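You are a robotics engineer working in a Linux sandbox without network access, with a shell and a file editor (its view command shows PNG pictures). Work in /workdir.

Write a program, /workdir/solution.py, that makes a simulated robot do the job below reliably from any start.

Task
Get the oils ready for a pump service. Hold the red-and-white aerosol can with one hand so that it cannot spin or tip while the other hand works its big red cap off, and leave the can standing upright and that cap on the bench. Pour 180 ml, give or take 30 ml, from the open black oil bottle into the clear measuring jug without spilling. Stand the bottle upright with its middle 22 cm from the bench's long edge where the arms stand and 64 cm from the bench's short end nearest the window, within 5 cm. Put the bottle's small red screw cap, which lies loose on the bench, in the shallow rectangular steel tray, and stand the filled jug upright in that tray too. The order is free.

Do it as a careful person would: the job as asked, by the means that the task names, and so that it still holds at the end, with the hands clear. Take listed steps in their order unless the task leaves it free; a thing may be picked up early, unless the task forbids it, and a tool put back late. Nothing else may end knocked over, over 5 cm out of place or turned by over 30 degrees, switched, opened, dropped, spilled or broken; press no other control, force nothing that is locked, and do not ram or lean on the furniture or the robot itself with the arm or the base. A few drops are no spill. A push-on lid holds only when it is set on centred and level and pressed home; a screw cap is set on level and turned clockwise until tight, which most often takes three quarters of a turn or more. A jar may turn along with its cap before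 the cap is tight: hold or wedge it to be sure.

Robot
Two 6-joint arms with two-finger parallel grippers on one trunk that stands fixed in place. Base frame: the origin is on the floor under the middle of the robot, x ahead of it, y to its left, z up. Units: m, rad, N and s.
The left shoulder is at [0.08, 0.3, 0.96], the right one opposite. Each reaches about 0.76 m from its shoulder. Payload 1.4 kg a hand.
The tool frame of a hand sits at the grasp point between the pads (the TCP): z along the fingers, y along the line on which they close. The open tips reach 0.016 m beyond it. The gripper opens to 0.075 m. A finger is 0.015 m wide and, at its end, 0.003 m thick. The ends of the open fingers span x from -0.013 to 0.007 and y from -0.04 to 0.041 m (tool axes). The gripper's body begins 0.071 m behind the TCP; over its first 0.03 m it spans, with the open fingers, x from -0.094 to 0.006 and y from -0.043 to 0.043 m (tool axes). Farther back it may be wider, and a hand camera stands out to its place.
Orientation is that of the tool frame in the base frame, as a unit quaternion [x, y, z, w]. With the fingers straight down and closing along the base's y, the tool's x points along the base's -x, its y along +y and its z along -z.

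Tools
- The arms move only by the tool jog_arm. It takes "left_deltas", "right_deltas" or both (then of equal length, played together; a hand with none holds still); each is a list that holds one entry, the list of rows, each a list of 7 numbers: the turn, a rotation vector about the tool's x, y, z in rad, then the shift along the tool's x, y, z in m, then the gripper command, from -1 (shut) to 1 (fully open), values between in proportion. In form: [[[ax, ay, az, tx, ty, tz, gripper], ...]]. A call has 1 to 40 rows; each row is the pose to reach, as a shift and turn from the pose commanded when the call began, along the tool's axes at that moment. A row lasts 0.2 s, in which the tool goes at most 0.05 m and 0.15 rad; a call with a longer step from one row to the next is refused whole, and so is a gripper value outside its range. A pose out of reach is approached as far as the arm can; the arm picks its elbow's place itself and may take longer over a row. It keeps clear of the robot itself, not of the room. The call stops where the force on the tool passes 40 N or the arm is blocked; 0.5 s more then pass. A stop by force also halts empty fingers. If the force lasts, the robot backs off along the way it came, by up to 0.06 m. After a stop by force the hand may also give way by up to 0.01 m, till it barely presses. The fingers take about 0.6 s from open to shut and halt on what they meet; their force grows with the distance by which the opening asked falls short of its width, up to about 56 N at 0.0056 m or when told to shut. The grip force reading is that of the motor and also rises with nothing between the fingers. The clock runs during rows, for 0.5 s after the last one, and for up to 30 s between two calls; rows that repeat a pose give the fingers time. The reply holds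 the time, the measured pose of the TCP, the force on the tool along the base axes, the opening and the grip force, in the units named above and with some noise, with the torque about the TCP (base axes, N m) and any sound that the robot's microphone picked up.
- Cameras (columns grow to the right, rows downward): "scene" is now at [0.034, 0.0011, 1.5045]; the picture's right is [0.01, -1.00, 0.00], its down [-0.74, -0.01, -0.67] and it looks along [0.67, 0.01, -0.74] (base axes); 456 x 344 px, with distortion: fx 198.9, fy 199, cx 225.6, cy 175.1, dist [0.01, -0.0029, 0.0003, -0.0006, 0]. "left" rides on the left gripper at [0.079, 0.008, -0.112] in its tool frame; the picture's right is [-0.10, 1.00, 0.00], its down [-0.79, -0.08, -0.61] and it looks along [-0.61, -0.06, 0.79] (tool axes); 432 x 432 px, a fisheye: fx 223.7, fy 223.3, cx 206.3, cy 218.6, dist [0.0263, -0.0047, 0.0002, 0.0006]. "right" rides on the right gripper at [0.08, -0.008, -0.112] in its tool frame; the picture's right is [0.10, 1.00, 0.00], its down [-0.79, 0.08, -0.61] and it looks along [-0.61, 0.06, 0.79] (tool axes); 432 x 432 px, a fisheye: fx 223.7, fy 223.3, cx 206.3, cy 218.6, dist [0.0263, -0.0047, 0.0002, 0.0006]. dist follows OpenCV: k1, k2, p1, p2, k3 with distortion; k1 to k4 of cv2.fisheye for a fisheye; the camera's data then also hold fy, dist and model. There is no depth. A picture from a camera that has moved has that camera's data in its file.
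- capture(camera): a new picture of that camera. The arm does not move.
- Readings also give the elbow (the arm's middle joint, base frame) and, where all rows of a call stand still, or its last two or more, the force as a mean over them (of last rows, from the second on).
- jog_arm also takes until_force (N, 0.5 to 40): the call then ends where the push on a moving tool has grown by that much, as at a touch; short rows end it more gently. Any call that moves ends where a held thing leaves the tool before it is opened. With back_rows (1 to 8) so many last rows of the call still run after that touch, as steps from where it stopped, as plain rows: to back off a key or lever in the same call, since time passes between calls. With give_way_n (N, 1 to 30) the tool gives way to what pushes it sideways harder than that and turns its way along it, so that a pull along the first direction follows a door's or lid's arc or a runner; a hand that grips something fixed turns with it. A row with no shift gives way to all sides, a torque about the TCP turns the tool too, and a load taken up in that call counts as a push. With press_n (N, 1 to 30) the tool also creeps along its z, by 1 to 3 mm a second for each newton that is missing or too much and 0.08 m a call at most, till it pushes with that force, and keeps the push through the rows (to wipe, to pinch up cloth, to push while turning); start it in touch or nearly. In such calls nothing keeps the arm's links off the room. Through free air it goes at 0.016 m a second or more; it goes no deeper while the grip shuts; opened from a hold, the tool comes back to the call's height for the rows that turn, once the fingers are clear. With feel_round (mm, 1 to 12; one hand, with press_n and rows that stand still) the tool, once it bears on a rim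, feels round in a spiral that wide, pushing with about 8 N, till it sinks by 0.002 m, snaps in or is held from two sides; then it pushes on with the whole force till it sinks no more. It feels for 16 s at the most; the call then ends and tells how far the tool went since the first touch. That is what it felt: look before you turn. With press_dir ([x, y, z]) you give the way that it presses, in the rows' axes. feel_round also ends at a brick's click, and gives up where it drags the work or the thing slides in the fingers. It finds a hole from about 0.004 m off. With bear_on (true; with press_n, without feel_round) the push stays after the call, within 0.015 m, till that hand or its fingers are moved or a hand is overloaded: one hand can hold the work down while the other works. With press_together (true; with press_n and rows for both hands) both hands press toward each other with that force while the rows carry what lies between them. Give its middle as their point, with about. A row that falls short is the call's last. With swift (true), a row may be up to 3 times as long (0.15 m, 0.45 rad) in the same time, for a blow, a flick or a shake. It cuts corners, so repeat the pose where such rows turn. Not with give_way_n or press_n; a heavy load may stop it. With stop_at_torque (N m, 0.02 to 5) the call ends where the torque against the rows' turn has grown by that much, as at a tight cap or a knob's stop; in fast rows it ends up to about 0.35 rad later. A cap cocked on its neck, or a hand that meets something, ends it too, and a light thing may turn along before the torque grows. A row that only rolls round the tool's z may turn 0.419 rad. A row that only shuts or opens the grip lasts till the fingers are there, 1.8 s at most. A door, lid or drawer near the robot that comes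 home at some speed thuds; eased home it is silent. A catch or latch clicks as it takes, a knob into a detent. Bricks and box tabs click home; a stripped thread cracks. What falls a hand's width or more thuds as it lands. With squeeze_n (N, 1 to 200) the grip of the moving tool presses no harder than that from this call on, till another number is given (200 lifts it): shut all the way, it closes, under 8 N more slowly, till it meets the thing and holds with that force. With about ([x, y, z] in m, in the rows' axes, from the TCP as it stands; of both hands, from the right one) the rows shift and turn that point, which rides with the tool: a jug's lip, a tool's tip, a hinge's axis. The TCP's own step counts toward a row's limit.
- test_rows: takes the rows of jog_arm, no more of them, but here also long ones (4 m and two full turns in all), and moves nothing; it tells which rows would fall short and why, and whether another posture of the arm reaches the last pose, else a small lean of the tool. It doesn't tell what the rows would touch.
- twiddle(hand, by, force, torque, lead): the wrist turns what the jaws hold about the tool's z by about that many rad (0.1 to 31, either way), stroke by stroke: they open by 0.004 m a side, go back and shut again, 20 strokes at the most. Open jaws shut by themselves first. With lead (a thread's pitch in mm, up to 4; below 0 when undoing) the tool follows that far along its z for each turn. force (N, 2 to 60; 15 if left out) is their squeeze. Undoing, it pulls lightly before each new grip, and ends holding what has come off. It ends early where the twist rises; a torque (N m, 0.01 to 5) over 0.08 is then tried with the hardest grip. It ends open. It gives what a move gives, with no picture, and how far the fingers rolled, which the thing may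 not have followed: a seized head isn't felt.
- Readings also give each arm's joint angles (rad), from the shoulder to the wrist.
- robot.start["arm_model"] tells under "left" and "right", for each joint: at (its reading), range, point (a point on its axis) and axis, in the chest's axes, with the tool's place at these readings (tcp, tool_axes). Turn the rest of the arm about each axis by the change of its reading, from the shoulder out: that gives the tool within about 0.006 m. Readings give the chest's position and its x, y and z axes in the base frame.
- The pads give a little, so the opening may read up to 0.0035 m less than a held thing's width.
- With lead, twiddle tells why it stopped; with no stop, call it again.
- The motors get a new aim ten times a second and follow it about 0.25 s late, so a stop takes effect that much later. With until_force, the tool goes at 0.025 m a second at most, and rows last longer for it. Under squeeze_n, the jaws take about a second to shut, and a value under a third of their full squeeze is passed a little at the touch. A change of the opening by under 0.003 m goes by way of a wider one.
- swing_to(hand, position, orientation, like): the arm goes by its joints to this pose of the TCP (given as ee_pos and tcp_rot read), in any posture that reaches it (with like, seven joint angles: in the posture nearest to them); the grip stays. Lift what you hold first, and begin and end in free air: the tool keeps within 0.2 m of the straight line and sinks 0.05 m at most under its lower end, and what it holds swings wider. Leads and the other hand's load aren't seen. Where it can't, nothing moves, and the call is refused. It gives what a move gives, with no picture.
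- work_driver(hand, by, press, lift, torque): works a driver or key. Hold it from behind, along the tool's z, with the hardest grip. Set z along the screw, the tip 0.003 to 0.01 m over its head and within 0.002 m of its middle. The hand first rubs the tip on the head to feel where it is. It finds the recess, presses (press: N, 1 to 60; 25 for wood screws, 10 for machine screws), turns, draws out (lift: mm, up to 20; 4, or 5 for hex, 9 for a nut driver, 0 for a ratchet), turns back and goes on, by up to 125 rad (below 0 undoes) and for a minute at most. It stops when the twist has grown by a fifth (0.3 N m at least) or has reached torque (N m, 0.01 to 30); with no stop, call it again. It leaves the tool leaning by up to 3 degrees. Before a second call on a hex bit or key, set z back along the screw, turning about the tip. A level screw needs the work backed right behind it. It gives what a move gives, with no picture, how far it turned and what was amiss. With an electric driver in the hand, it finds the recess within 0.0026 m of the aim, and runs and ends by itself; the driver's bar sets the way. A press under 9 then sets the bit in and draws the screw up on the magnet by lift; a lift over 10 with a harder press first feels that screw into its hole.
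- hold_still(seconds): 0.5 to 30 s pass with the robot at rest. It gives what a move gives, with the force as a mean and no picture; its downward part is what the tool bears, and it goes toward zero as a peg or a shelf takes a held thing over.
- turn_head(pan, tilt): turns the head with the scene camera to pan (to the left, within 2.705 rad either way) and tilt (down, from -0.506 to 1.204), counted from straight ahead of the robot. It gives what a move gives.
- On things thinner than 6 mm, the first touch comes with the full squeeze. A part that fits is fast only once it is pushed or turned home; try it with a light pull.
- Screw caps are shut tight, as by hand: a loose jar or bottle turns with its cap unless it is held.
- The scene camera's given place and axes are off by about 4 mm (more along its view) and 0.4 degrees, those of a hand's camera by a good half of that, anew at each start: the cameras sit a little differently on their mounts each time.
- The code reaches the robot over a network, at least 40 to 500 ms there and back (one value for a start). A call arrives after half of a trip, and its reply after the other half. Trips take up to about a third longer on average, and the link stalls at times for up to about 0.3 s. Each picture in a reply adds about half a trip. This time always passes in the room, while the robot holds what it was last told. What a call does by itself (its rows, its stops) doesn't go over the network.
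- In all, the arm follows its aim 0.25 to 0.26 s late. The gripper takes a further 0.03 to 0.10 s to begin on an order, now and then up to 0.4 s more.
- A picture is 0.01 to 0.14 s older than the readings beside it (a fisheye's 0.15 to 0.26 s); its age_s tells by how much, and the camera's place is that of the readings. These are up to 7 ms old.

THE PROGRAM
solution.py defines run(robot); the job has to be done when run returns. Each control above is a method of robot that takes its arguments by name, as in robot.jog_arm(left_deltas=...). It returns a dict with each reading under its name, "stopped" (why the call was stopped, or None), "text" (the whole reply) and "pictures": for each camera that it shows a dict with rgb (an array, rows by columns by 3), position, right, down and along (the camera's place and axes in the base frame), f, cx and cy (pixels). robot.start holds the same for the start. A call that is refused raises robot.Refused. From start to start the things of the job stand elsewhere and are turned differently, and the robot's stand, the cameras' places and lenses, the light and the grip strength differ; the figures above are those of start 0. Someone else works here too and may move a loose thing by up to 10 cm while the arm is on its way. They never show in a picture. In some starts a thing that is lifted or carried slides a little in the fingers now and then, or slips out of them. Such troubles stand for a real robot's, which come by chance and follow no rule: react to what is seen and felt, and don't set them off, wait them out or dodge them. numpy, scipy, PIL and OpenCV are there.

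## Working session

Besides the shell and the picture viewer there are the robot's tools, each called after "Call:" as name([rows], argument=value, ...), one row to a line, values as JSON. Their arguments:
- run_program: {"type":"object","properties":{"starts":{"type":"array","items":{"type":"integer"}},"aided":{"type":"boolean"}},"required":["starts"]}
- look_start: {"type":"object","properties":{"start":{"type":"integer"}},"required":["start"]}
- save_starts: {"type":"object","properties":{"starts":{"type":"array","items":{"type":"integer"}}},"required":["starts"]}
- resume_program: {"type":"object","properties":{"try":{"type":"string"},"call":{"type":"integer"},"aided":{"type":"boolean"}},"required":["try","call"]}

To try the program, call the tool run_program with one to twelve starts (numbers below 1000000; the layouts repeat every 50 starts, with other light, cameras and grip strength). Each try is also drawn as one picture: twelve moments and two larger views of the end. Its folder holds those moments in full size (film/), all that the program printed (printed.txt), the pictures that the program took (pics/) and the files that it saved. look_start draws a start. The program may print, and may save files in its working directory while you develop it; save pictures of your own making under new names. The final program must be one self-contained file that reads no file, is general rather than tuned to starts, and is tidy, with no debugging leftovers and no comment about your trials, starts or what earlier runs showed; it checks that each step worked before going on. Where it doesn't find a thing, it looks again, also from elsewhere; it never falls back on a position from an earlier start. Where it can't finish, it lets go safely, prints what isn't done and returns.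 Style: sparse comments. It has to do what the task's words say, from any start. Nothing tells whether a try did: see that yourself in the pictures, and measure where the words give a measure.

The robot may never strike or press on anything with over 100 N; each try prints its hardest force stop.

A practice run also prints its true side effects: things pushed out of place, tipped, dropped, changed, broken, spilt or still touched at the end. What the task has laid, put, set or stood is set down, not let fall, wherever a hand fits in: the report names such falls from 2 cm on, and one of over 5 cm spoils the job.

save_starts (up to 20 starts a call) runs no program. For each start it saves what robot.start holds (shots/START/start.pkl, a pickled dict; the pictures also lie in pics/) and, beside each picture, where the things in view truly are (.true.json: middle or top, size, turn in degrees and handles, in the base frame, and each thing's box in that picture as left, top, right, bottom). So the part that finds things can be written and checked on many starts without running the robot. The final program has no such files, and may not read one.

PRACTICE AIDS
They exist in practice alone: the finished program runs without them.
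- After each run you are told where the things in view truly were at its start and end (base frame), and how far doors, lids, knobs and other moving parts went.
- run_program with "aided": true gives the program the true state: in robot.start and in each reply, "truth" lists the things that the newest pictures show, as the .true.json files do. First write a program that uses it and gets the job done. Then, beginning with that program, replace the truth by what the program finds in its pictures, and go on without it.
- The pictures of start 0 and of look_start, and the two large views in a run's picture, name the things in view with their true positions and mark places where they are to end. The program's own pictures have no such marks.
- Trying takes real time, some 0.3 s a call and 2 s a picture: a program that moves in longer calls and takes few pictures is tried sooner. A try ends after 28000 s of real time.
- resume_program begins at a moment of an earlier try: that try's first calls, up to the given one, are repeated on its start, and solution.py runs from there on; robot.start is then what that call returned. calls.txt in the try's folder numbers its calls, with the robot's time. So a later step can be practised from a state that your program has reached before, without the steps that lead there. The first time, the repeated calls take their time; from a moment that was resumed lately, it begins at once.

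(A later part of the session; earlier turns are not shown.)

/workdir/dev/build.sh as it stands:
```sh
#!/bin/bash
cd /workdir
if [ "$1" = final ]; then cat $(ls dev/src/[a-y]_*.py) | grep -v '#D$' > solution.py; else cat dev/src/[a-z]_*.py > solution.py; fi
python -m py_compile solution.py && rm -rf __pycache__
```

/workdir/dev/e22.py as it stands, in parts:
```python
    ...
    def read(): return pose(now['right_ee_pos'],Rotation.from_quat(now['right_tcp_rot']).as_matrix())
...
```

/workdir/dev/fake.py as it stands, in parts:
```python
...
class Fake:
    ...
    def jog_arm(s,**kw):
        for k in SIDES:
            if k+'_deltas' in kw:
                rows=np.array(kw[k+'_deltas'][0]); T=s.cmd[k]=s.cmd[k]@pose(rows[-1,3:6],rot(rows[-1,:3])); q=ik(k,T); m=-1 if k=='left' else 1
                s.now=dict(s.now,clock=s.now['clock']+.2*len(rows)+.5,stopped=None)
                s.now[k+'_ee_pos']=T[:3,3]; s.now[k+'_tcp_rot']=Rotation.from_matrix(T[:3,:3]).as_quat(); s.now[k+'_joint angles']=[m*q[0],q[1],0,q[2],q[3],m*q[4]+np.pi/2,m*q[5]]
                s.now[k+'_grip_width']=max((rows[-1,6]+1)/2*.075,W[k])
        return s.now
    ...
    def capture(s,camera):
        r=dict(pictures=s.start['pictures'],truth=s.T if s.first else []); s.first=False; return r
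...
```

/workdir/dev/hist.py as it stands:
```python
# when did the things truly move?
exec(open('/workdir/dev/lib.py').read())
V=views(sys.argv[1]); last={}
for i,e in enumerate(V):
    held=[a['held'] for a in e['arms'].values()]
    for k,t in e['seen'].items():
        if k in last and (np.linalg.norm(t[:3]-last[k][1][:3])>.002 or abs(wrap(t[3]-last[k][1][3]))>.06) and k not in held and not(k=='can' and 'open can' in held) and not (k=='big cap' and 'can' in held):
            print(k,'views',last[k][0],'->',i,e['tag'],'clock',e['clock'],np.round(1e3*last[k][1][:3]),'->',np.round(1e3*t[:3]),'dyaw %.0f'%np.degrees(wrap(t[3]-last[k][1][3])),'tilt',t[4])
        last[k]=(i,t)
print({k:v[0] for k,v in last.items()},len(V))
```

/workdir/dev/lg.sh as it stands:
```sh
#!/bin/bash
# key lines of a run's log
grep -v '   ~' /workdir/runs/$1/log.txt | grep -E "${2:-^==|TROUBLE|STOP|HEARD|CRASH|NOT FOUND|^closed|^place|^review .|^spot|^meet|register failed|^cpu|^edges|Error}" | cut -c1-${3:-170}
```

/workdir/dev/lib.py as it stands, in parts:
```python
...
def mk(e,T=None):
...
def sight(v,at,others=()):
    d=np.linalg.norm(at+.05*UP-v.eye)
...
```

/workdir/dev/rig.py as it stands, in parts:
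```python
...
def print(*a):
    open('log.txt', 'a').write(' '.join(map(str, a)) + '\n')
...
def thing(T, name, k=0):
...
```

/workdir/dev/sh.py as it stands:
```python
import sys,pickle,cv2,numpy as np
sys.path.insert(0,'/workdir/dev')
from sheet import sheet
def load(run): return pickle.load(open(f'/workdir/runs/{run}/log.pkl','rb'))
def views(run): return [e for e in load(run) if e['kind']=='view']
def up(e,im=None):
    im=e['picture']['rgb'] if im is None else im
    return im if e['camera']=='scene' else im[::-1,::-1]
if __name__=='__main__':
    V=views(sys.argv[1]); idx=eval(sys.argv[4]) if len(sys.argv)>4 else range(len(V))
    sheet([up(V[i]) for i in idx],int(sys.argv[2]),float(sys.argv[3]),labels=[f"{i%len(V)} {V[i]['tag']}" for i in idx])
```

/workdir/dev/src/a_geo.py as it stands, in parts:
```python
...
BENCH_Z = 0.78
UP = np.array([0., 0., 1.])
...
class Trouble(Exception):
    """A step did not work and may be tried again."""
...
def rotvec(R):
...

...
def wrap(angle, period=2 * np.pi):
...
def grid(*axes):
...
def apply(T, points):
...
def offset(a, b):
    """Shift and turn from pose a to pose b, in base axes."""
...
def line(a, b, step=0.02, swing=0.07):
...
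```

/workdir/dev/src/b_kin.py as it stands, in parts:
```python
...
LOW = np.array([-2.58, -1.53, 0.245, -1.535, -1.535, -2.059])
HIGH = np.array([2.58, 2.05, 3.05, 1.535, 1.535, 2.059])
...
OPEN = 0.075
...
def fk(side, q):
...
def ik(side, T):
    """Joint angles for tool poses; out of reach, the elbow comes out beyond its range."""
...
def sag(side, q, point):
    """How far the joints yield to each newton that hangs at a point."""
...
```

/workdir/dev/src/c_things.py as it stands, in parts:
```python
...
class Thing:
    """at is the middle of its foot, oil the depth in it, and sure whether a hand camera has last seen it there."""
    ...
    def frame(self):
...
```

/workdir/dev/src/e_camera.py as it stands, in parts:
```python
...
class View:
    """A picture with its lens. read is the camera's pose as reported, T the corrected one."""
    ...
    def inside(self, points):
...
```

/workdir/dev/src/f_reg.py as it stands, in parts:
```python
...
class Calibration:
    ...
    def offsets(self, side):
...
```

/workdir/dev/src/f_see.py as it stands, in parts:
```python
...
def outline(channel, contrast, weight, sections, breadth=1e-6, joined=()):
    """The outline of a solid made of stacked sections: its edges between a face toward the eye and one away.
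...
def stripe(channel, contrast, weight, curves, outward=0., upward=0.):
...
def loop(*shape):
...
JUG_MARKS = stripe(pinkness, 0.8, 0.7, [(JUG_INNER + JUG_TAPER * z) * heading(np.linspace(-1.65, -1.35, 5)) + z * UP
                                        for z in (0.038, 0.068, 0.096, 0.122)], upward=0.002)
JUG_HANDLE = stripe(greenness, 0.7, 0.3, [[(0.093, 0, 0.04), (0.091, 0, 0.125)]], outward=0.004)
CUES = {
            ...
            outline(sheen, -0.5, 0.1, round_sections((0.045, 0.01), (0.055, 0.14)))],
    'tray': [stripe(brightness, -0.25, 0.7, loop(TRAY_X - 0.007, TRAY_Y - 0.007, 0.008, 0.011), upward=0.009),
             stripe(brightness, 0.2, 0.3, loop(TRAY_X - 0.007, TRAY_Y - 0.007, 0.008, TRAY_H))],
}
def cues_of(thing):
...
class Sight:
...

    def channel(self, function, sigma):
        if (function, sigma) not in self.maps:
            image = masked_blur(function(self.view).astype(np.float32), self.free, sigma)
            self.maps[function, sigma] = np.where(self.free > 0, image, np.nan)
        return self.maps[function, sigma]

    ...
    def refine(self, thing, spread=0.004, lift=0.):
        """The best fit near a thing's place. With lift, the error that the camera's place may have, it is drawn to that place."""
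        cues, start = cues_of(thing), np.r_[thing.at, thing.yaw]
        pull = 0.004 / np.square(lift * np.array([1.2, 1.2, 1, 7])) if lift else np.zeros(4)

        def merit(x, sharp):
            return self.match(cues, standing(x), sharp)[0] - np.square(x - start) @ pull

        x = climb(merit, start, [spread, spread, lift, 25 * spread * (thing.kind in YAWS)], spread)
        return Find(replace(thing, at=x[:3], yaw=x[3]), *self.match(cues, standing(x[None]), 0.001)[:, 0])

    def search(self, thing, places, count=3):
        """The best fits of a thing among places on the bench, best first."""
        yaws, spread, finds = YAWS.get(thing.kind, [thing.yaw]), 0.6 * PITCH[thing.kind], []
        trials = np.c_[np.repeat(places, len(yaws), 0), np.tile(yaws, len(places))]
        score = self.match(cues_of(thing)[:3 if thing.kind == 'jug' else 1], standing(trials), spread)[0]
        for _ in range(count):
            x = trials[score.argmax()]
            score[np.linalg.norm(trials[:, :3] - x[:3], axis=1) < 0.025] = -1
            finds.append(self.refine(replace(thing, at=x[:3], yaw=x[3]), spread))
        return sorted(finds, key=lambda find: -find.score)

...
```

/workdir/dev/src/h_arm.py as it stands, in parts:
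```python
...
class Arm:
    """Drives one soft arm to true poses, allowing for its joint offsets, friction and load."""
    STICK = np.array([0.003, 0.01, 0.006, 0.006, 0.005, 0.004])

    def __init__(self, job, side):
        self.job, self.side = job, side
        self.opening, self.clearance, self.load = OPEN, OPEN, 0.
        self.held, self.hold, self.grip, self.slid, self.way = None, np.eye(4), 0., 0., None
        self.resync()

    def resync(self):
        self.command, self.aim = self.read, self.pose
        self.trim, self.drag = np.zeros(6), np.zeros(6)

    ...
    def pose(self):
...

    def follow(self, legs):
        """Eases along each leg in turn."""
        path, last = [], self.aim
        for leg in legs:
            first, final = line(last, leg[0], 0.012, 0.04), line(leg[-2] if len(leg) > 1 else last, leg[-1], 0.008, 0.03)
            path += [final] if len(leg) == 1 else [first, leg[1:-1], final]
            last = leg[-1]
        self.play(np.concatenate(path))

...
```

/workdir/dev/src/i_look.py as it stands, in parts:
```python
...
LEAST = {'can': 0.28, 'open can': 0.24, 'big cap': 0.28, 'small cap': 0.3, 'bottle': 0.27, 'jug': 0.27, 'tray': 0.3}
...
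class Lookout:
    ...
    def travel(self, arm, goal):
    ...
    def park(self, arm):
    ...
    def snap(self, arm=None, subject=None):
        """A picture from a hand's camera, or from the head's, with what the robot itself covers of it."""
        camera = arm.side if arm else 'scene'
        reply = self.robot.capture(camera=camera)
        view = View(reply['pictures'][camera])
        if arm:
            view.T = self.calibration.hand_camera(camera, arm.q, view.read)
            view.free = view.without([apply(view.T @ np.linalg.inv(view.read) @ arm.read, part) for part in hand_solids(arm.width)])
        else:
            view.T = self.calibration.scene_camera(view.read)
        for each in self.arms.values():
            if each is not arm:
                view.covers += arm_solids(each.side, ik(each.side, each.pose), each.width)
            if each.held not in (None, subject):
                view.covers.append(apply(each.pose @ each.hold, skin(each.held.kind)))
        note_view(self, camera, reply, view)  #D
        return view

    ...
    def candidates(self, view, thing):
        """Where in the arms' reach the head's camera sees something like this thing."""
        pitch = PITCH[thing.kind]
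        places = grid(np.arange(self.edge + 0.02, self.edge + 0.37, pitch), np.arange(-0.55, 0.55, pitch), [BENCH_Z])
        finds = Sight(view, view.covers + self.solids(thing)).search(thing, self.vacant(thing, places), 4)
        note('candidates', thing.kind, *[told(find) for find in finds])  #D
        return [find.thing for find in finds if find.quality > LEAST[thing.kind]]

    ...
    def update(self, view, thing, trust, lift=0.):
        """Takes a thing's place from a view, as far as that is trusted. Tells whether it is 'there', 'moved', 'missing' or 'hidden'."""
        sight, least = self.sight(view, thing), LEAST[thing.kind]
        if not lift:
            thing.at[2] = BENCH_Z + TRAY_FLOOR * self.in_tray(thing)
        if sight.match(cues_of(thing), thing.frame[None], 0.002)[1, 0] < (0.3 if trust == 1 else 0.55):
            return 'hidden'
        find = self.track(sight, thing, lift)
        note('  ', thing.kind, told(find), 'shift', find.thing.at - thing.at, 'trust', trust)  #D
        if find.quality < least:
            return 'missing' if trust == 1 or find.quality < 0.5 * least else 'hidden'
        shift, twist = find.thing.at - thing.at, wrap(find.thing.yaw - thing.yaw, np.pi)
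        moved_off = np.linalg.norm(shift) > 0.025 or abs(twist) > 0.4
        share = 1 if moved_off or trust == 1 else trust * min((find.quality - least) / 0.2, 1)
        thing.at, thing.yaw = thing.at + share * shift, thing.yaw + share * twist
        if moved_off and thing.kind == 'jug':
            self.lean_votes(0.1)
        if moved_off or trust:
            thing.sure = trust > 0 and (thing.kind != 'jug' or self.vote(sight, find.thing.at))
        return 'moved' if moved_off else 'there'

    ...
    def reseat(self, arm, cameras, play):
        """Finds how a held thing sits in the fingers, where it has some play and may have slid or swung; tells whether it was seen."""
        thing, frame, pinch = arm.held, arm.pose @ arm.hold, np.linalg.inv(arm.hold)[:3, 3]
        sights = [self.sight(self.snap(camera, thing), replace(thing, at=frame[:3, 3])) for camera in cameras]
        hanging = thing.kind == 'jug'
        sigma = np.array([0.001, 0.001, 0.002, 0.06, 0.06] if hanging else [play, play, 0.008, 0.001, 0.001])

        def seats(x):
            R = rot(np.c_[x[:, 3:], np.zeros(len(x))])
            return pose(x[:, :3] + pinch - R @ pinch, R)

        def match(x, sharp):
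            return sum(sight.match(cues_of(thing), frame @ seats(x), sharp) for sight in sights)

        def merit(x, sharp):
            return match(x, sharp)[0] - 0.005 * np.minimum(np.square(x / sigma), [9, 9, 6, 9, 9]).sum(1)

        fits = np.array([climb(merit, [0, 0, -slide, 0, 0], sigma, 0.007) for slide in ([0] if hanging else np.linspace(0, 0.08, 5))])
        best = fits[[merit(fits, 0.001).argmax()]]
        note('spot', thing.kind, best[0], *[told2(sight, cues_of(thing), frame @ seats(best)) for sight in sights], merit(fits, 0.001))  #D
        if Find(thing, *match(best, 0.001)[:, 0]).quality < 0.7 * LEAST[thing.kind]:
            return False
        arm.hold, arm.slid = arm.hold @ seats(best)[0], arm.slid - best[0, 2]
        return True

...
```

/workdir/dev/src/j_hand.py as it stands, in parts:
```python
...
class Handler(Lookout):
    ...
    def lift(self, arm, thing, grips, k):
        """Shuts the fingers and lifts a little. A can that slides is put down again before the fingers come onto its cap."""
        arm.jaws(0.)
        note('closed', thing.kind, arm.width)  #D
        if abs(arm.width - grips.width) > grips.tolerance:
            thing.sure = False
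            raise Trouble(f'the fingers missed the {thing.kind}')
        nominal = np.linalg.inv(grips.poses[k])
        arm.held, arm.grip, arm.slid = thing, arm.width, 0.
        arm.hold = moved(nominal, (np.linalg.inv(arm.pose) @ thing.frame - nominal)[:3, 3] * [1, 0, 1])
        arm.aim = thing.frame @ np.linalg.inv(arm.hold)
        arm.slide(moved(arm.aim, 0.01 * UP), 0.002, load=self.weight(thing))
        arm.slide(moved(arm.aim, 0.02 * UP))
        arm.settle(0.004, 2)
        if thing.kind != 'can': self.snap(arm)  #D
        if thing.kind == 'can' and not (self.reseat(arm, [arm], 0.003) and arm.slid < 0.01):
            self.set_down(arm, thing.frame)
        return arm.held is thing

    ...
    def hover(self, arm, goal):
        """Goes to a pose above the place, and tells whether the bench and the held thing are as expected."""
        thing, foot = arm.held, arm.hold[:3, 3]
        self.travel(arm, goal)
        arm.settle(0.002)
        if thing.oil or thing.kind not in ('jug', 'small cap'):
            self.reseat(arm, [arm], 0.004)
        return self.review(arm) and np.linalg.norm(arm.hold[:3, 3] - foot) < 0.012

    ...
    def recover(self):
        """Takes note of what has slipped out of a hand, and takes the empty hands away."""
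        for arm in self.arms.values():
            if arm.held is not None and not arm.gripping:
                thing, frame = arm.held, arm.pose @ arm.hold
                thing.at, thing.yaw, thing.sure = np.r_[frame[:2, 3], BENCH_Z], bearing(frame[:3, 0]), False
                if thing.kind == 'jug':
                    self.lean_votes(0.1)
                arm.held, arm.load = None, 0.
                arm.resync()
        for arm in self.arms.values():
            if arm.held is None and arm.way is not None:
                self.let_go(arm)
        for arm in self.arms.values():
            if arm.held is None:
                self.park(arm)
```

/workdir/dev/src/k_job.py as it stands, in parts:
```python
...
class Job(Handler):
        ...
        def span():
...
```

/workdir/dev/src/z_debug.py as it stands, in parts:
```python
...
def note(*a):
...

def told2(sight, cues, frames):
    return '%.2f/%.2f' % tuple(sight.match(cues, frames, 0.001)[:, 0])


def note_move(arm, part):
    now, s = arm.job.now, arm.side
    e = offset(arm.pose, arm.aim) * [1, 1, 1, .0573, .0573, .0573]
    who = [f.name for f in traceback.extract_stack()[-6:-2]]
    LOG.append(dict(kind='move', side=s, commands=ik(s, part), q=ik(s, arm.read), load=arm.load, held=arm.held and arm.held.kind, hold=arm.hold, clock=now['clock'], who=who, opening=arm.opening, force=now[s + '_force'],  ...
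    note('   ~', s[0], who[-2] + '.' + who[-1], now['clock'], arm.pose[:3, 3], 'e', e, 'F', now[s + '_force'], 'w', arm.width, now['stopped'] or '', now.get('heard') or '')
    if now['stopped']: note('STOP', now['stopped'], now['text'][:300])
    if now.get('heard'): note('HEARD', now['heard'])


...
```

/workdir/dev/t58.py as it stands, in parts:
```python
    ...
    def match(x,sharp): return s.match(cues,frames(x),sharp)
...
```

```bash
cd /workdir; cat > dev/t62.py <<'E'
exec(open('/workdir/dev/lib.py').read())
L=lambda z: loop(TRAY_X - 0.007, TRAY_Y - 0.007, 0.008, z)
VAR={'now':CUES['tray'],
 'floor':[stripe(sheen,-.8,.6,L(.011),upward=.009),outline(sheen,.6,.25,[(TRAY_X-.012,TRAY_Y-.012,.008,.002),(TRAY_X-.012,TRAY_Y-.012,.008,.003)]),stripe(sheen,.6,.15,L(TRAY_H))],
 'mixed':[stripe(sheen,-.8,.4,L(.011),upward=.009),outline(sheen,.6,.2,[(TRAY_X-.012,TRAY_Y-.012,.008,.002),(TRAY_X-.012,TRAY_Y-.012,.008,.003)]),stripe(brightness,-.25,.2,L(.011),upward=.009),stripe(brightness,.2,.2,L(TRAY_H))],
}
runs=sorted(p.split('/')[-1] for p in glob.glob('/workdir/runs/01[2-7]_*'))[int(sys.argv[1])::2]
R={k:[] for k in VAR}
for run in runs:
    V=views(run)
    for i,e in enumerate(V):
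        if e['camera']=='scene' or 'tray' not in e['seen']: continue
        t=e['seen']['tray']; v=mk(e)
        if np.linalg.norm(v.eye-t[:3])>.42 or not v.inside(t[None,:3])[0]: continue
        oth=[Thing(k,np.r_[e['truth'][k][:2],BENCH_Z],e['truth'][k][3]) for k in ('can','bottle','small cap') if k in e['truth']]
        s=sight(v,t[:3],oth); th=Thing('tray',np.r_[t[:2],BENCH_Z]+[.003,-.003,0],t[3]+.03)
        if s.match(VAR['now'],th.frame[None],.002)[1,0]<.55: continue
        for name,c in VAR.items():
            CUES['tray']=c
            f=s.refine(th,.006)
            places=th.at+grid(np.arange(-.12,.3,.008),np.arange(-.3,.3,.008),[0]); places=places[np.linalg.norm(places-th.at,axis=1)>.14]
            far=s.search(th,places[::2],1)[0] if i%3==0 else None
            R[name].append((f.quality,*(1e3*(f.thing.at-t[:3])[:2]),np.degrees(wrap(f.thing.yaw-t[3],np.pi)),far.quality if far and far.share>.5 else 0,e['arms'][e['camera']]['held'] is not None))
import pickle; pickle.dump(R,open('/tmp/r%s.pkl'%sys.argv[1],'wb'))
E
export OMP_NUM_THREADS=1 OPENBLAS_NUM_THREADS=1; time (python dev/t62.py 0 & python dev/t62.py 1; wait); python - <<'E'
import pickle,numpy as np
np.set_printoptions(precision=2,suppress=True)
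A,B=[pickle.load(open('/tmp/r%d.pkl'%i,'rb')) for i in (0,1)]
for k in A:
    r=np.array(A[k]+B[k]); e=np.hypot(r[:,1],r[:,2]); fr=r[:,5]==0
    print(k,len(r),'q',np.percentile(r[:,0],[0,2,10,50]),'err',np.percentile(e[fr],[50,90,100]),'yaw',np.percentile(abs(r[:,3]),[50,90,100]),'false',np.sort(r[:,4])[-5:])
r0=np.array(A['now']+B['now'])
for k in A:
    r=np.array(A[k]+B[k]); print(k,'vs now',np.percentile(np.hypot(*(r-r0)[:,1:3].T),[50,90,100]))
E
```

```text
now 311 q [0.29 0.38 0.5  0.69] err [ 8.03 14.99 17.02] yaw [ 0.43  0.99 10.6 ] false [0.51 0.51 0.51 0.52 0.63]
floor 311 q [0.04 0.28 0.35 0.45] err [ 9.65 15.08 18.53] yaw [ 0.43  1.65 30.52] false [0.35 0.35 0.35 0.35 0.36]
mixed 311 q [0.15 0.29 0.4  0.56] err [ 8.27 15.03 17.39] yaw [ 0.35  0.98 12.12] false [0.36 0.36 0.4  0.4  0.4 ]
now vs now [0. 0. 0.]
floor vs now [ 1.21  7.96 24.07]
mixed vs now [ 0.59  2.36 14.49]
real	2m41.038s
user	4m59.544s
sys	0m2.036s
```

```bash
cd /workdir; sed -n 1,40p dev/src/e_camera.py; cat dev/sub.py; grep -n "options\|resync\|gripping\|\.grip\b" dev/src/[h-k]*.py | grep -v "lambda: options\|options()" | cut -c1-170; grep -n "def \|^class" dev/fake.py
```

```text
# ---------------------------------------------------------------- cameras

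def blur(image, sigma):
    return cv2.GaussianBlur(image, (0, 0), sigma)


def masked_blur(image, mask, sigma):
    return blur(image * mask, sigma) / (blur(mask, sigma) + 1e-4)


def sample(image, uv, mode=cv2.INTER_LINEAR):
    flat = np.asarray(uv, np.float32).reshape(-1, 2)
    rows = np.resize(flat, (len(flat) // 1024 + 1, 1024, 2))
    values = cv2.remap(image, rows, None, mode, borderMode=cv2.BORDER_REPLICATE).reshape((-1,) + image.shape[2:])
    return values[:len(flat)].reshape(uv.shape[:-1] + image.shape[2:])


class View:
    """A picture with its lens. read is the camera's pose as reported, T the corrected one."""

    def __init__(self, picture):
        self.rgb = picture['rgb'].astype(np.float32)
        u, _, vt = np.linalg.svd(np.array([picture['right'], picture['down'], picture['along']], float).T)
        self.read = self.T = pose(picture['position'], u @ vt)
        self.f = np.float32([picture['f'], picture.get('fy', picture['f'])])
        self.c = np.float32([picture['cx'], picture['cy']])
        self.k = np.float32(picture['dist'])
        self.fisheye = picture['model'] == 'fisheye'
        lit = np.ones(self.rgb.shape[:2], bool)
        self.free = lit.astype(np.float32)
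        if self.fisheye:
            lit = np.linalg.norm(self.pixels - self.c, axis=-1) < 1.07 * self.f[0]
        self.free, self.covers = np.pad(lit[2:-2, 2:-2], 2).astype(np.float32), []

    @property
    def eye(self):
        return self.T[:3, 3]

    @property
def sub(f,a,b):
    p='/workdir/dev/src/'+f; s=open(p).read(); assert s.count(a)==1,(f,a,s.count(a)); open(p,'w').write(s.replace(a,b))
dev/src/h_arm.py:11:        self.held, self.hold, self.grip, self.slid, self.way = None, np.eye(4), 0., 0., None
dev/src/h_arm.py:12:        self.resync()
dev/src/h_arm.py:14:    def resync(self):
dev/src/h_arm.py:36:    def gripping(self):
dev/src/h_arm.py:37:        return self.held is not None and abs(self.width - self.grip) < min(0.008, 0.6 * self.width)
dev/src/h_arm.py:48:    def play(self, path, load=None, **options):
dev/src/h_arm.py:64:            self.job.now = self.job.robot.jog_arm(**{self.side + '_deltas': [rows.tolist()]}, **options)
dev/src/h_arm.py:69:                self.resync()
dev/src/h_arm.py:70:                if 'left the tool' in stop and self.job.other(self).gripping == (self.job.other(self).held is not None):
dev/src/h_arm.py:71:                    self.grip = np.inf
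dev/src/h_arm.py:83:    def slide(self, goal, step=0.008, **options):
dev/src/h_arm.py:84:        self.play(line(self.aim, goal, step, 0.04), **options)
dev/src/h_arm.py:86:    def wait(self, rows=2, **options):
dev/src/h_arm.py:87:        self.play(np.array([self.aim] * rows), **options)
dev/src/j_hand.py:94:        arm.held, arm.grip, arm.slid = thing, arm.width, 0.
dev/src/j_hand.py:119:    def usable(self, thing, grips, options, bonus):
dev/src/j_hand.py:135:    def place(self, arm, options):
dev/src/j_hand.py:136:        """Sets the held thing down on the best of the frames that options gives, with their merits."""
dev/src/j_hand.py:197:            if arm.held is not None and not arm.gripping:
dev/src/j_hand.py:203:                arm.resync()
dev/src/k_job.py:66:        before, puller.grip = span(), puller.width
dev/src/k_job.py:71:        if span() - before < 0.05 or abs(puller.width - puller.grip) > 0.008 or not holder.gripping:
dev/src/k_job.py:114:        options = np.concatenate([frames[best], frames[best] @ pose([0, 0, 0], turn(2, np.pi))]), np.tile(ease[best] - 0.04, 2)
dev/src/k_job.py:120:        if arm and arm.grip > 0.045 and arm.slid < SLIDE:
dev/src/k_job.py:140:        options = grid(AZIMUTHS - np.pi, [1, -1])
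dev/src/k_job.py:141:        paths = np.array([self.pour_poses(arm, azimuth, sense, tilts) for azimuth, sense in options])
dev/src/k_job.py:156:                best = score[k] + watch.max(), (*options[k], poses[watch.argmax()])
dev/src/k_job.py:242:            if arm.gripping:
5:class Fake:
6:    def __init__(s,n):
9:    def jog_arm(s,**kw):
18:    def turn_head(s,**k): return s.now
19:    def hold_still(s,**k): return s.now
20:    def capture(s,camera):
25:def about(s):
30:def review(s,arm,focus=None,head=True):
42:def spot(s,a,c,play):
48:def close(s,a,n,g,k): DIPS.extend([-np.arcsin(g.poses[k,2,2])]*(n.kind=='jug')); W[a.side]=g.width; return c0(s,a,n,g,k)
51:def let_go(s,a): W[a.side]=0; l0(s,a)
53:def oil_band(v,at,most): return 0,min(most-.009+.003,.0245)
```

```bash
cd /workdir; python - <<'E'
import sys; sys.path.insert(0,'dev'); from sub import sub
sub('h_arm.py','''    STICK = np.array([0.003, 0.01, 0.006, 0.006, 0.005, 0.004])
''','''    STICK = np.array([0.003, 0.01, 0.006, 0.006, 0.005, 0.004])
    DROOP = 0.13
''')
sub('h_arm.py','''self.held, self.hold, self.grip, self.slid, self.way = None, np.eye(4), 0., 0., None''','''self.held, self.hold, self.lost, self.slid, self.way = None, np.eye(4), False, 0., None''')
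sub('h_arm.py','''        self.command, self.aim = self.read, self.pose
''','''        """Takes the hand to hang from its command by its load alone."""
        q, self.aim = ik(self.side, self.read), self.pose
        self.command = fk(self.side, q - self.load * sag(self.side, q, self.centre(self.aim)))
''')
sub('h_arm.py','''abs(self.width - self.grip) < min(0.008, 0.6 * self.width)
''','''not self.lost and self.width > 0.0012

    def centre(self, tools):
        return apply(tools @ self.hold, 0.07 * UP[None])[..., 0, :]
''')
s=open('dev/src/h_arm.py').read()
a,b=s.index('    def play('),s.index('    def follow(')
s=s[:a]+'''    def heed(self, reply, commands):
        self.job.now, self.command, stop = reply, commands[-1], reply['stopped']
        note_move(self, commands)  #D
        if stop:
            self.resync()
            other = self.job.other(self)
            self.lost |= 'left the tool' in stop and (other.held is None or other.gripping)
            raise Trouble(f'the {self.side} arm was stopped: {stop}')

    def jog(self, commands):
        commands = np.concatenate([line(a, b, 0.048, 0.145) for a, b in zip([self.command, *commands], commands)])
        for part in np.array_split(commands, 1 + (len(commands) - 1) // 40):
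            local = np.linalg.inv(self.command) @ part
            rows = np.c_[rotvec(local[:, :3, :3]), local[:, :3, 3], np.full(len(part), 2 * self.opening / OPEN - 1)]
            self.heed(self.job.robot.jog_arm(**{self.side + '_deltas': [rows.tolist()]}), part)

    def swing(self, command):
        try:
            reply = self.job.robot.swing_to(hand=self.side, position=command[:3, 3].tolist(), like=list(self.job.now[self.side + '_joint angles']),
                                            orientation=Rotation.from_matrix(command[:3, :3]).as_quat().tolist())
        except self.job.robot.Refused:
            note('SWING REFUSED', traceback.format_exc()[-200:])  #D
            return self.jog([command])
        self.heed(reply, command[None])

    def play(self, path, load=None):
        """Follows true poses, one a row, while the load that is allowed for goes over to the given one."""
        side, q = self.side, ik(self.side, path)
        loads = np.linspace(self.load, self.load if load is None else load, len(path) + 1)[1:]
        readings = q - self.job.calibration.offsets(side)
        motors = readings - loads[:, None] * sag(side, q, self.centre(path)) + self.trim
        for motor, step in zip(motors, np.diff(q, axis=0, prepend=ik(side, self.aim)[None])):
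            self.drag = np.clip(self.drag + step, -np.maximum(self.STICK, -self.drag), np.maximum(self.STICK, self.drag))
            motor += self.drag
        commands = fk(side, np.clip(motors, LOW, HIGH))
        self.aim, self.load = path[-1], loads[-1]
        # jog_arm takes a loaded hand that droops far from its command for blocked.
        if self.load and np.linalg.norm(offset(fk(side, readings[-1]), commands[-1])[3:]) > self.DROOP:
            for command in commands[::-2][::-1]:
                self.swing(command)
        else:
            self.jog(commands)

'''+s[b:]
s=s.replace('step=0.008, **options):\n        self.play(line(self.aim, goal, step, 0.04), **options)','step=0.008, load=None):\n        self.play(line(self.aim, goal, step, 0.04), load)')
s=s.replace('rows=2, **options):\n        self.play(np.array([self.aim] * rows), **options)','rows=2, load=None):\n        self.play(np.array([self.aim] * rows), load)')
open('dev/src/h_arm.py','w').write(s)

sub('j_hand.py','arm.held, arm.grip, arm.slid = thing, arm.width, 0.','arm.held, arm.lost, arm.slid = thing, False, 0.')
sub('j_hand.py','''"""Shuts the fingers and lifts a little. A can that slides is put down again before the fingers come onto its cap."""''','''"""Shuts the fingers and lifts a little. What slides in them is put down again for a better grip."""''')
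sub('j_hand.py','''        if thing.kind != 'can': self.snap(arm)  #D
        if thing.kind == 'can' and not (self.reseat(arm, [arm], 0.003) and arm.slid < 0.01):
''','''        seen = self.reseat(arm, [arm], 0.003)
        if arm.slid > 0.01 or (thing.kind == 'can' and not seen):
''')
sub('j_hand.py','''        if thing.oil or thing.kind not in ('jug', 'small cap'):
            self.reseat(arm, [arm], 0.004)
''','''        self.reseat(arm, [arm], 0.004)
''')
sub('j_hand.py','''        thing, foot = arm.held, arm.hold[:3, 3]
        self.travel(arm, goal)''','''        foot = arm.hold[:3, 3]
        self.travel(arm, goal)''')
sub('j_hand.py','''            if arm.held is None:
                self.park(arm)''','''            if arm.held is None:
                self.park(arm)
            arm.swing(arm.command)''')
sub('k_job.py','''        before, puller.grip = span(), puller.width
''','''        before, puller.lost, puller.slid = span(), False, 0.
''')
sub('k_job.py','abs(puller.width - puller.grip) > 0.008','abs(puller.width - 2 * CAN_R) > 0.012')
sub('k_job.py','arm.grip > 0.045','arm.width > 0.045')
sub('i_look.py','''        sights = [self.sight(self.snap(camera, thing), replace(thing, at=frame[:3, 3])) for camera in cameras]
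        hanging = thing.kind == 'jug'
        sigma = np.array([0.001, 0.001, 0.002, 0.06, 0.06] if hanging else [play, play, 0.008, 0.001, 0.001])
''','''        cues, sigma, slides = cues_of(thing), np.array([play, play, 0.008, 0.001, 0.001]), np.linspace(0, 0.08, 5)
        if thing.kind == 'jug' and thing.oil:
            cues, sigma, slides = cues + [replace(JUG_MARKS, weight=0.25)], np.array([0.001, 0.001, 0.005, 0.06, 0.06]), [0, 0.01, 0.02]
        elif thing.kind in ('jug', 'small cap'):
            self.snap(arm)  #D
            return False
        sights = [self.sight(self.snap(camera, thing), replace(thing, at=frame[:3, 3])) for camera in cameras]
''')
sub('i_look.py','return sum(sight.match(cues_of(thing), frame @ seats(x), sharp) for sight in sights)','return sum(sight.match(cues, frame @ seats(x), sharp) for sight in sights)')
sub('i_look.py','[9, 9, 6, 9, 9]','[9, 9, 5, 9, 9]')
sub('i_look.py','for slide in ([0] if hanging else np.linspace(0, 0.08, 5))])','for slide in slides])')
sub('i_look.py','told2(sight, cues_of(thing), frame','told2(sight, cues, frame')
sub('i_look.py','if find.quality > LEAST[thing.kind]]','if find.quality > 0.8 * LEAST[thing.kind]]')
sub('i_look.py','''        reply = self.robot.capture(camera=camera)
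        view = View(reply['pictures'][camera])
''','''        reply = self.robot.capture(camera=camera)
        view = View(reply['pictures'][camera])
''')
sub('f_see.py','''JUG_HANDLE = stripe(''','''TRAY_WALL, TRAY_RIM = (loop(TRAY_X - 0.007, TRAY_Y - 0.007, 0.008, z) for z in (0.011, TRAY_H))
FAR_TRAY = [stripe(sheen, -0.8, 0.6, TRAY_WALL, upward=0.009), stripe(sheen, 0.6, 0.15, TRAY_RIM),
            outline(sheen, 0.6, 0.25, [(TRAY_X - 0.012, TRAY_Y - 0.012, 0.008, z) for z in (0.002, 0.003)])]
JUG_HANDLE = stripe(''')
sub('f_see.py','''[stripe(brightness, -0.25, 0.7, loop(TRAY_X - 0.007, TRAY_Y - 0.007, 0.008, 0.011), upward=0.009),
             stripe(brightness, 0.2, 0.3, loop(TRAY_X - 0.007, TRAY_Y - 0.007, 0.008, TRAY_H))],''','''[stripe(brightness, -0.25, 0.7, TRAY_WALL, upward=0.009), stripe(brightness, 0.2, 0.3, TRAY_RIM)],''')
sub('f_see.py','''    def channel(self, function, sigma):''','''    def cues(self, thing):
        return FAR_TRAY if thing.kind == 'tray' and not self.view.fisheye else cues_of(thing)

    def channel(self, function, sigma):''')
sub('f_see.py','cues, start = cues_of(thing), np.r_','cues, start = self.cues(thing), np.r_')
sub('f_see.py','score = self.match(cues_of(thing)[:3','score = self.match(self.cues(thing)[:3')
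sub('i_look.py','if sight.match(cues_of(thing), thing.frame[None], 0.002)','if sight.match(sight.cues(thing), thing.frame[None], 0.002)')
sub('z_debug.py',"traceback.extract_stack()[-6:-2]]","traceback.extract_stack()[-8:-4]]")
sub('z_debug.py',"note('   ~', s[0],","note('   ~', s[0] + 'S' * (traceback.extract_stack()[-3].name == 'swing'),")
E
sed -n 5,60p dev/fake.py
```

```text
class Fake:
    def __init__(s,n):
        s.start=pickle.load(open(f'/workdir/shots/{n}/start.pkl','rb')); s.now=dict(s.start); s.T=things(n); s.first=True
        s.cmd={k:pose(s.now[k+'_ee_pos'],Rotation.from_quat(s.now[k+'_tcp_rot']).as_matrix()) for k in SIDES}
    def jog_arm(s,**kw):
        for k in SIDES:
            if k+'_deltas' in kw:
                rows=np.array(kw[k+'_deltas'][0]); T=s.cmd[k]=s.cmd[k]@pose(rows[-1,3:6],rot(rows[-1,:3])); q=ik(k,T); m=-1 if k=='left' else 1
                s.now=dict(s.now,clock=s.now['clock']+.2*len(rows)+.5,stopped=None)
                s.now[k+'_ee_pos']=T[:3,3]; s.now[k+'_tcp_rot']=Rotation.from_matrix(T[:3,:3]).as_quat(); s.now[k+'_joint angles']=[m*q[0],q[1],0,q[2],q[3],m*q[4]+np.pi/2,m*q[5]]
                s.now[k+'_grip_width']=max((rows[-1,6]+1)/2*.075,W[k])
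        return s.now
    class Refused(Exception): pass
    def turn_head(s,**k): return s.now
    def hold_still(s,**k): return s.now
    def capture(s,camera):
        r=dict(pictures=s.start['pictures'],truth=s.T if s.first else []); s.first=False; return r
W={'left':0,'right':0}
for k in WEIGHT: WEIGHT[k]=0
ML_WEIGHT=0
def about(s):
    s.scene=s.snap(); s.edge,s.end=TRUTH['edge'],TRUTH['end']; s.goal=np.array([s.edge+.22,s.end+.64,BENCH_Z])
    s.things={k:Thing(k,np.r_[t[:2],BENCH_Z],t[3]*(k in('bottle','jug','tray')),0,True) for k,t in TRUTH.items() if k in('can','bottle','jug','tray','small cap')}
Job.look_about=about
MOVE=[]
def review(s,arm,focus=None,head=True):
    if MOVE and focus is s.things['jug'] and s.holder('bottle'):
        rng=np.random.default_rng(MOVE.pop()); jug=focus
        for _ in range(200):
            t=replace(jug,at=jug.at+rng.uniform(.06,.1)*heading(np.array(rng.uniform(0,6.3))))
            if Space(s.standing(jug)).gap(apply(t.frame,skin('jug'))[None],0)[0]>.008 and t.at[0]>s.edge+.07 and not s.in_tray(t): jug.at=t.at; return False
    if focus: focus.sure=True
    return True
Job.review=review; Job.confirm=lambda *a:True
Calibration.count=lambda s,side:4
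Job.bench_map=lambda s:(np.zeros(PLANE.shape[:2],'f4'),0)
Job.track=lambda s,sight,t,lift=0:Find(t,.5,1)
def spot(s,a,c,play):
    if c[0] and c[0] is not a: W[c[0].side]=.065
    return True
Job.reseat=spot; Job.update=lambda *a:'there'
c0=Job.lift
DIPS=[]
def close(s,a,n,g,k): DIPS.extend([-np.arcsin(g.poses[k,2,2])]*(n.kind=='jug')); W[a.side]=g.width; return c0(s,a,n,g,k)
Job.lift=close; Job.measure_bench=lambda s:0; Sight.refine=lambda s,t,*a:Find(t,.5,1)
l0=Job.let_go
def let_go(s,a): W[a.side]=0; l0(s,a)
Job.let_go=let_go
def oil_band(v,at,most): return 0,min(most-.009+.003,.0245)
_print=print
for n in eval(sys.argv[1]):
    open('log.txt','w'); TRUTH.clear(); LOG.clear(); DIPS.clear(); t=time.time(); r=Fake(n%50); MOVE[:]=[n]*(n>=50); W.update(left=0,right=0); out=[]
    print=lambda *a:out.append(a[0])
    plain_run(r)
    L=[l.split() for l in open('log.txt')]
    num=lambda l:[1000*float(x) for x in l[1:4] if x.replace('.','').replace('-','').isdigit()][0]
```

```bash
cd /workdir; python - <<'E'
s=open('dev/fake.py').read()
s=s.replace("    class Refused(Exception): pass\n","""    def swing_to(s,hand,position,orientation,like):
        L=np.linalg.inv(s.cmd[hand])@pose(position,Rotation.from_quat(orientation).as_matrix())
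        return s.jog_arm(**{hand+'_deltas':[[[*rotvec(L[:3,:3]),*L[:3,3],2*s.now[hand+'_grip_width']/.075-1]]]})
    class Refused(Exception): pass
""")
open('dev/fake.py','w').write(s)
E
export OMP_NUM_THREADS=1 OPENBLAS_NUM_THREADS=1; dev/build.sh; python dev/fake.py "[4,21,73]" tag q 2>&1 | tail -5 | cut -c1-250
```

```text
4 ok+y+r; 21 ok; 73 ok; 
```

Call:
run_program(starts=[21,4,36], aided=true)

```text
start 21: the program ran to its end; ended at 760 s after 394 calls; force stops 0; side effects: none; picture: runs/022_start21/film.png
truly, at the start (base frame, m): penetrating oil can middle [0.413, -0.131, 0.861], turned -147.0 degrees; motor oil bottle middle [0.588, -0.103, 0.891], turned 94.0 degrees; measuring jug middle [0.488, 0.075, 0.852], turned -175.0 degrees; front strip of the bench top [0.415, -0.09, 0.78], turned -90.0 degrees; lid middle [0.4, -0.03, 0.791], turned -90.0 degrees; steel parts tray middle [0.405, 0.269, 0.791], turned -31.0 degrees; steel parts tray top [0.405, 0.269, 0.782], turned -31.0 degrees; lid middle [0.413, -0.131, 0.933], turned -147.0 degrees; 24 mm spanner middle [0.58, -0.422, 0.787], turned -88.0 degrees; short T-spanner middle [0.644, 0.46, 0.786], turned 18.0 degrees; clutch rotor middle [0.525, 0.625, 0.84], turned to -0.0 degrees (shut 0.0, open 360.0); loose clutch middle [0.746, 0.271, 0.785], turned -90.0 degrees; stripped engine middle [0.551, 0.647, 0.844], turned -90.0 degrees; clutch drum middle [0.793, 0.414, 0.825], turned to 0.0 degrees (shut 0.0, open 360.0); long T-spanner middle [0.802, -0.064, 0.796], turned 16.0 degrees; 10 mm spanner middle [0.829, 0.283, 0.783], turned -92.0 degrees
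truly, at the end (base frame, m): penetrating oil can middle [0.397, -0.125, 0.861], turned -146.0 degrees; motor oil bottle middle [0.515, -0.178, 0.891], turned 68.0 degrees; measuring jug middle [0.429, 0.241, 0.854], turned -174.0 degrees; front strip of the bench top [0.415, -0.09, 0.78], turned -90.0 degrees; lid middle [0.363, 0.283, 0.792], turned -92.0 degrees; steel parts tray middle [0.419, 0.251, 0.791], turned -26.0 degrees; steel parts tray top [0.419, 0.251, 0.782], turned -26.0 degrees; primer bulb middle [0.495, 0.688, 0.873], slid to -0.0 (shut 0.0, open 0.006); choke lever middle [0.537, 0.721, 0.893], turned to 0.0 degrees (shut 0.0, open 60.0); clutch rotor middle [0.525, 0.625, 0.84], turned to -0.0 degrees (shut 0.0, open 360.0); stripped engine middle [0.551, 0.647, 0.844], turned -90.0 degrees
truly, parts that move: clutch rotor turns from 0 (shut) to 360 (open) degrees: -0 at the start, -0 to -0 on the way, -0 at the end; clutch drum turns from 0 (shut) to 360 (open) degrees: 0 at the start, 0 to 0 on the way, 0 at the end; primer bulb slides from 0 (shut) to 6 (open) mm: -0 at the start, -0 to -0 on the way, -0 at the end; choke lever turns from 0 (shut) to 60 (open) degrees: 0 at the start, 0 to 0 on the way, 0 at the end; clutch rotor turns from 0 (shut) to 360 (open) degrees: -0 at the start, -0 to -0 on the way, -0 at the end; clutch rotor turns from 0 (shut) to 360 (open) degrees: 0 at the start, 0 to 0 on the way, 0 at the end
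The jug holds about 188 ml.

start 4: the program ran to its end; ended at 2131 s after 820 calls; force stops 0; side effects: lubricant tipped; lubricant was pushed out of place; picture: runs/022_start4/film.png
truly, at the start (base frame, m): penetrating oil can middle [0.583, -0.255, 0.861], turned 109.0 degrees; motor oil bottle middle [0.599, -0.114, 0.891], turned 0.0 degrees; measuring jug middle [0.504, 0.027, 0.852], turned 5.0 degrees; front strip of the bench top [0.515, -0.14, 0.78], turned -90.0 degrees; lid middle [0.5, -0.08, 0.791], turned -90.0 degrees; steel parts tray middle [0.474, 0.222, 0.791], turned -170.0 degrees; steel parts tray top [0.474, 0.222, 0.782], turned -170.0 degrees; lid middle [0.583, -0.255, 0.933], turned 109.0 degrees; 24 mm spanner middle [0.68, -0.472, 0.787], turned -88.0 degrees; clutch rotor middle [0.625, 0.575, 0.84], turned to -0.0 degrees (shut 0.0, open 360.0); short T-spanner middle [0.744, 0.41, 0.786], turned 18.0 degrees; primer bulb middle [0.595, 0.638, 0.873], slid to -0.0 (shut 0.0, open 0.006); stripped engine middle [0.651, 0.597, 0.844], turned -90.0 degrees; choke lever middle [0.637, 0.671, 0.893], turned to 0.0 degrees (shut 0.0, open 60.0)
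truly, at the end (base frame, m): penetrating oil can middle [0.447, -0.224, 0.813], turned 74.0 degrees; motor oil bottle middle [0.612, -0.202, 0.891], turned -31.0 degrees; measuring jug middle [0.509, 0.233, 0.854], turned 15.0 degrees; front strip of the bench top [0.515, -0.14, 0.78], turned -90.0 degrees; lid middle [0.418, 0.212, 0.792], turned -97.0 degrees; steel parts tray middle [0.474, 0.222, 0.791], turned -170.0 degrees; steel parts tray top [0.474, 0.222, 0.782], turned -170.0 degrees
truly, parts that move: clutch rotor turns from 0 (shut) to 360 (open) degrees: -0 at the start, -0 to -0 on the way, -0 at the end; primer bulb slides from 0 (shut) to 6 (open) mm: -0 at the start, -0 to -0 on the way, -0 at the end; choke lever turns from 0 (shut) to 60 (open) degrees: 0 at the start, 0 to 0 on the way, 0 at the end; clutch drum turns from 0 (shut) to 360 (open) degrees: 0 at the start, 0 to 0 on the way, 0 at the end; clutch rotor turns from 0 (shut) to 360 (open) degrees: -0 at the start, -0 to -0 on the way, -0 at the end; clutch rotor turns from 0 (shut) to 360 (open) degrees: 0 at the start, 0 to 0 on the way, 0 at the end
Not done: taking the cap off the can.
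Not seen standing in its place at the end: the can.
The jug holds about 188 ml.

start 36: the program ran to its end; ended at 611 s after 353 calls; force stops 0; side effects: none; picture: runs/022_start36/film.png
truly, at the start (base frame, m): penetrating oil can middle [0.525, -0.289, 0.861], turned 76.0 degrees; motor oil bottle middle [0.589, -0.121, 0.891], turned 179.0 degrees; measuring jug middle [0.661, 0.078, 0.852], turned -89.0 degrees; front strip of the bench top [0.565, -0.09, 0.78], turned -90.0 degrees; lid middle [0.55, -0.03, 0.791], turned -90.0 degrees; steel parts tray middle [0.53, 0.349, 0.791], turned -56.0 degrees; steel parts tray top [0.53, 0.349, 0.782], turned -56.0 degrees; lid middle [0.525, -0.289, 0.933], turned 76.0 degrees; clutch rotor middle [0.675, 0.625, 0.84], turned to -0.0 degrees (shut 0.0, open 360.0); short T-spanner middle [0.794, 0.46, 0.786], turned 18.0 degrees
truly, at the end (base frame, m): penetrating oil can middle [0.523, -0.29, 0.861], turned 80.0 degrees; motor oil bottle middle [0.667, -0.171, 0.891], turned 153.0 degrees; measuring jug middle [0.544, 0.313, 0.854], turned -65.0 degrees; front strip of the bench top [0.565, -0.09, 0.78], turned -90.0 degrees; lid middle [0.501, 0.398, 0.792], turned -64.0 degrees; steel parts tray middle [0.53, 0.349, 0.791], turned -57.0 degrees; steel parts tray top [0.53, 0.349, 0.782], turned -57.0 degrees
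truly, parts that move: clutch rotor turns from 0 (shut) to 360 (open) degrees: -0 at the start, -0 to -0 on the way, -0 at the end; primer bulb slides from 0 (shut) to 6 (open) mm: -0 at the start, -0 to -0 on the way, -0 at the end; choke lever turns from 0 (shut) to 60 (open) degrees: 0 at the start, 0 to 0 on the way, 0 at the end; clutch drum turns from 0 (shut) to 360 (open) degrees: 0 at the start, 0 to 0 on the way, 0 at the end
The jug holds about 186 ml.
```

```bash
cd /workdir; dev/lg.sh 022_start4 | head -50; python dev/hist.py 022_start4 | head -20
```

```text
edges [13.5 -4.2]
edges [4.1 4.3]
== stow_cap
TROUBLE no room to take the small cap yet (attempt stow_cap)
== uncap
closed can 0.0654
spot can [0.6 1.4 -0.3 -0.1 -0.1] 0.26/0.58 [263.4 262.9 10.2 -25.0 41.7]
meet 0.02969 [420.0 -140.0 870.0] 0.3
spot can [-11.8 -9.8 -2.4 0.0 -0.1] 0.17/0.59 [145.1 141.9 108.2 48.5 58.7]
spot can [-1.8 -5.9 -134.2 0.0 0.4] 0.19/0.68 [81.8 83.7 -18.4 -18.5 150.4]
TROUBLE the can has slid in the fingers (attempt uncap pull_cap check_hold)
== uncap
place can 0.04 [557.2 -268.2 780.0]
spot can [4.1 2.5 15.8 0.1 0.7] 0.09/0.65 [64.3 16.6 16.7 -25.0 -25.0]
HEARD thud, thud
review can:missing
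review can:missing
review can:missing
review can:missing
register failed
review can:missing
review can:missing
register failed
review can:missing
review can:missing
register failed
review can:missing
review can:missing
register failed
review can:missing
NOT FOUND can
TROUBLE the can is not where it was seen (attempt uncap pick)
== fill_jug
review can:missing
review can:missing
review can:missing
register failed
review can:missing
review can:missing
register failed
review can:missing
review can:missing
register failed
review can:missing
review can:missing
register failed
review can:missing
NOT FOUND can
review can:missing
review can:missing
can views 22 -> 23 place.set_down clock 217.3 [ 564. -253.  979.] -> [ 447. -224.  813.] dyaw -35 tilt 90.0
big cap views 22 -> 23 place.set_down clock 217.3 [ 567. -253. 1051.] -> [ 378. -204.  813.] dyaw -35 tilt 90.0
bottle views 109 -> 110 place.set_down clock 770.4 [ 610. -202.  892.] -> [ 612. -202.  891.] dyaw 0 tilt 0.0
small cap views 163 -> 164 place.set_down clock 1215.9 [414. 213. 798.] -> [418. 212. 792.] dyaw 0 tilt 0.0
{'can': 265, 'bottle': 265, 'jug': 265, 'small cap': 265, 'tray': 265, 'big cap': 265} 266
```

```bash
cd /workdir; dev/lg.sh 022_start21 | tail -22; python dev/hist.py 022_start21 | head -20; grep -c '~ .S' runs/022_start*/log.txt; grep -c 'SWING' runs/022_start*/log.txt
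```

```text
spot bottle [-1.4 -0.9 3.9 0.0 0.1] 0.22/0.48 [217.0 217.4 161.7 173.3 173.4]
spot bottle [-5.1 -2.2 -15.3 0.0 -0.0] 0.17/0.69 0.01/0.03 [150.8 150.9 151.4 40.7 40.5]
spot bottle [-4.7 -1.4 15.7 -0.1 0.2] 0.18/0.73 0.03/0.04 [186.3 186.1 161.4 73.9 73.8]
STOP stopped (left hand): the arm was blocked (hand on something outside); the commanded pose is now the measured one clock: 486.3
TROUBLE the right arm was stopped: stopped (left hand): the arm was blocked (hand on something outside); the commanded pose is now the measured one (attempt fill_jug pour
== fill_jug
register failed
spot bottle [-0.5 4.3 -9.0 -0.0 0.2] 0.23/0.54 0.00/0.00 [217.1 217.1 216.2 202.1 30.0]
spot bottle [2.0 -4.5 3.3 -0.3 0.2] 0.26/0.73 0.13/0.31 [383.8 384.1 380.3 107.3 376.6]
spot bottle [3.1 -3.4 4.1 -0.1 -0.1] 0.23/1.00 0.12/0.33 [349.7 350.2 348.3 35.0 34.9]
== stand_bottle
place bottle 0.03696 [506.0 -177.0 780.0]
spot bottle [3.2 8.9 -2.1 0.1 -0.0] 0.24/0.47 [215.8 215.1 139.5 155.9 156.6]
spot bottle [0.9 -0.1 -4.3 0.1 -0.0] 0.22/0.47 [221.8 221.8 174.1 188.9 190.2]
== stow_jug
closed jug 0.0056
spot jug [-0.4 -1.8 -6.7 43.5 92.6] 0.50/1.14 [455.5 449.9 459.1]
place jug 0.01753 [436.0 242.8 782.0]
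spot jug [-0.4 -1.8 1.9 23.6 -11.4] 0.48/1.13 [458.2 458.6 434.8]
review bottle:missing
register failed
cpu 91.32
can views 37 -> 38 place.set_down clock 307.6 [ 396. -127.  862.] -> [ 397. -125.  861.] dyaw 0 tilt 0.0
jug views 63 -> 64 check_hold.reseat clock 472.3 [500.  76. 852.] -> [513.  68. 852.] dyaw -2 tilt 0.0
small cap views 63 -> 64 check_hold.reseat clock 472.3 [352. 303. 792.] -> [362. 282. 792.] dyaw 5 tilt 0.0
tray views 63 -> 64 check_hold.reseat clock 472.3 [405. 269. 791.] -> [419. 251. 791.] dyaw 4 tilt 0.0
jug views 119 -> 120 place.set_down clock 694.6 [444. 241. 857.] -> [441. 242. 854.] dyaw 1 tilt 0.0
{'can': 125, 'bottle': 125, 'jug': 125, 'small cap': 125, 'tray': 125, 'big cap': 125} 126
runs/022_start21/log.txt:5
runs/022_start36/log.txt:0
runs/022_start4/log.txt:41
runs/022_start21/log.txt:0
runs/022_start36/log.txt:0
runs/022_start4/log.txt:0
```

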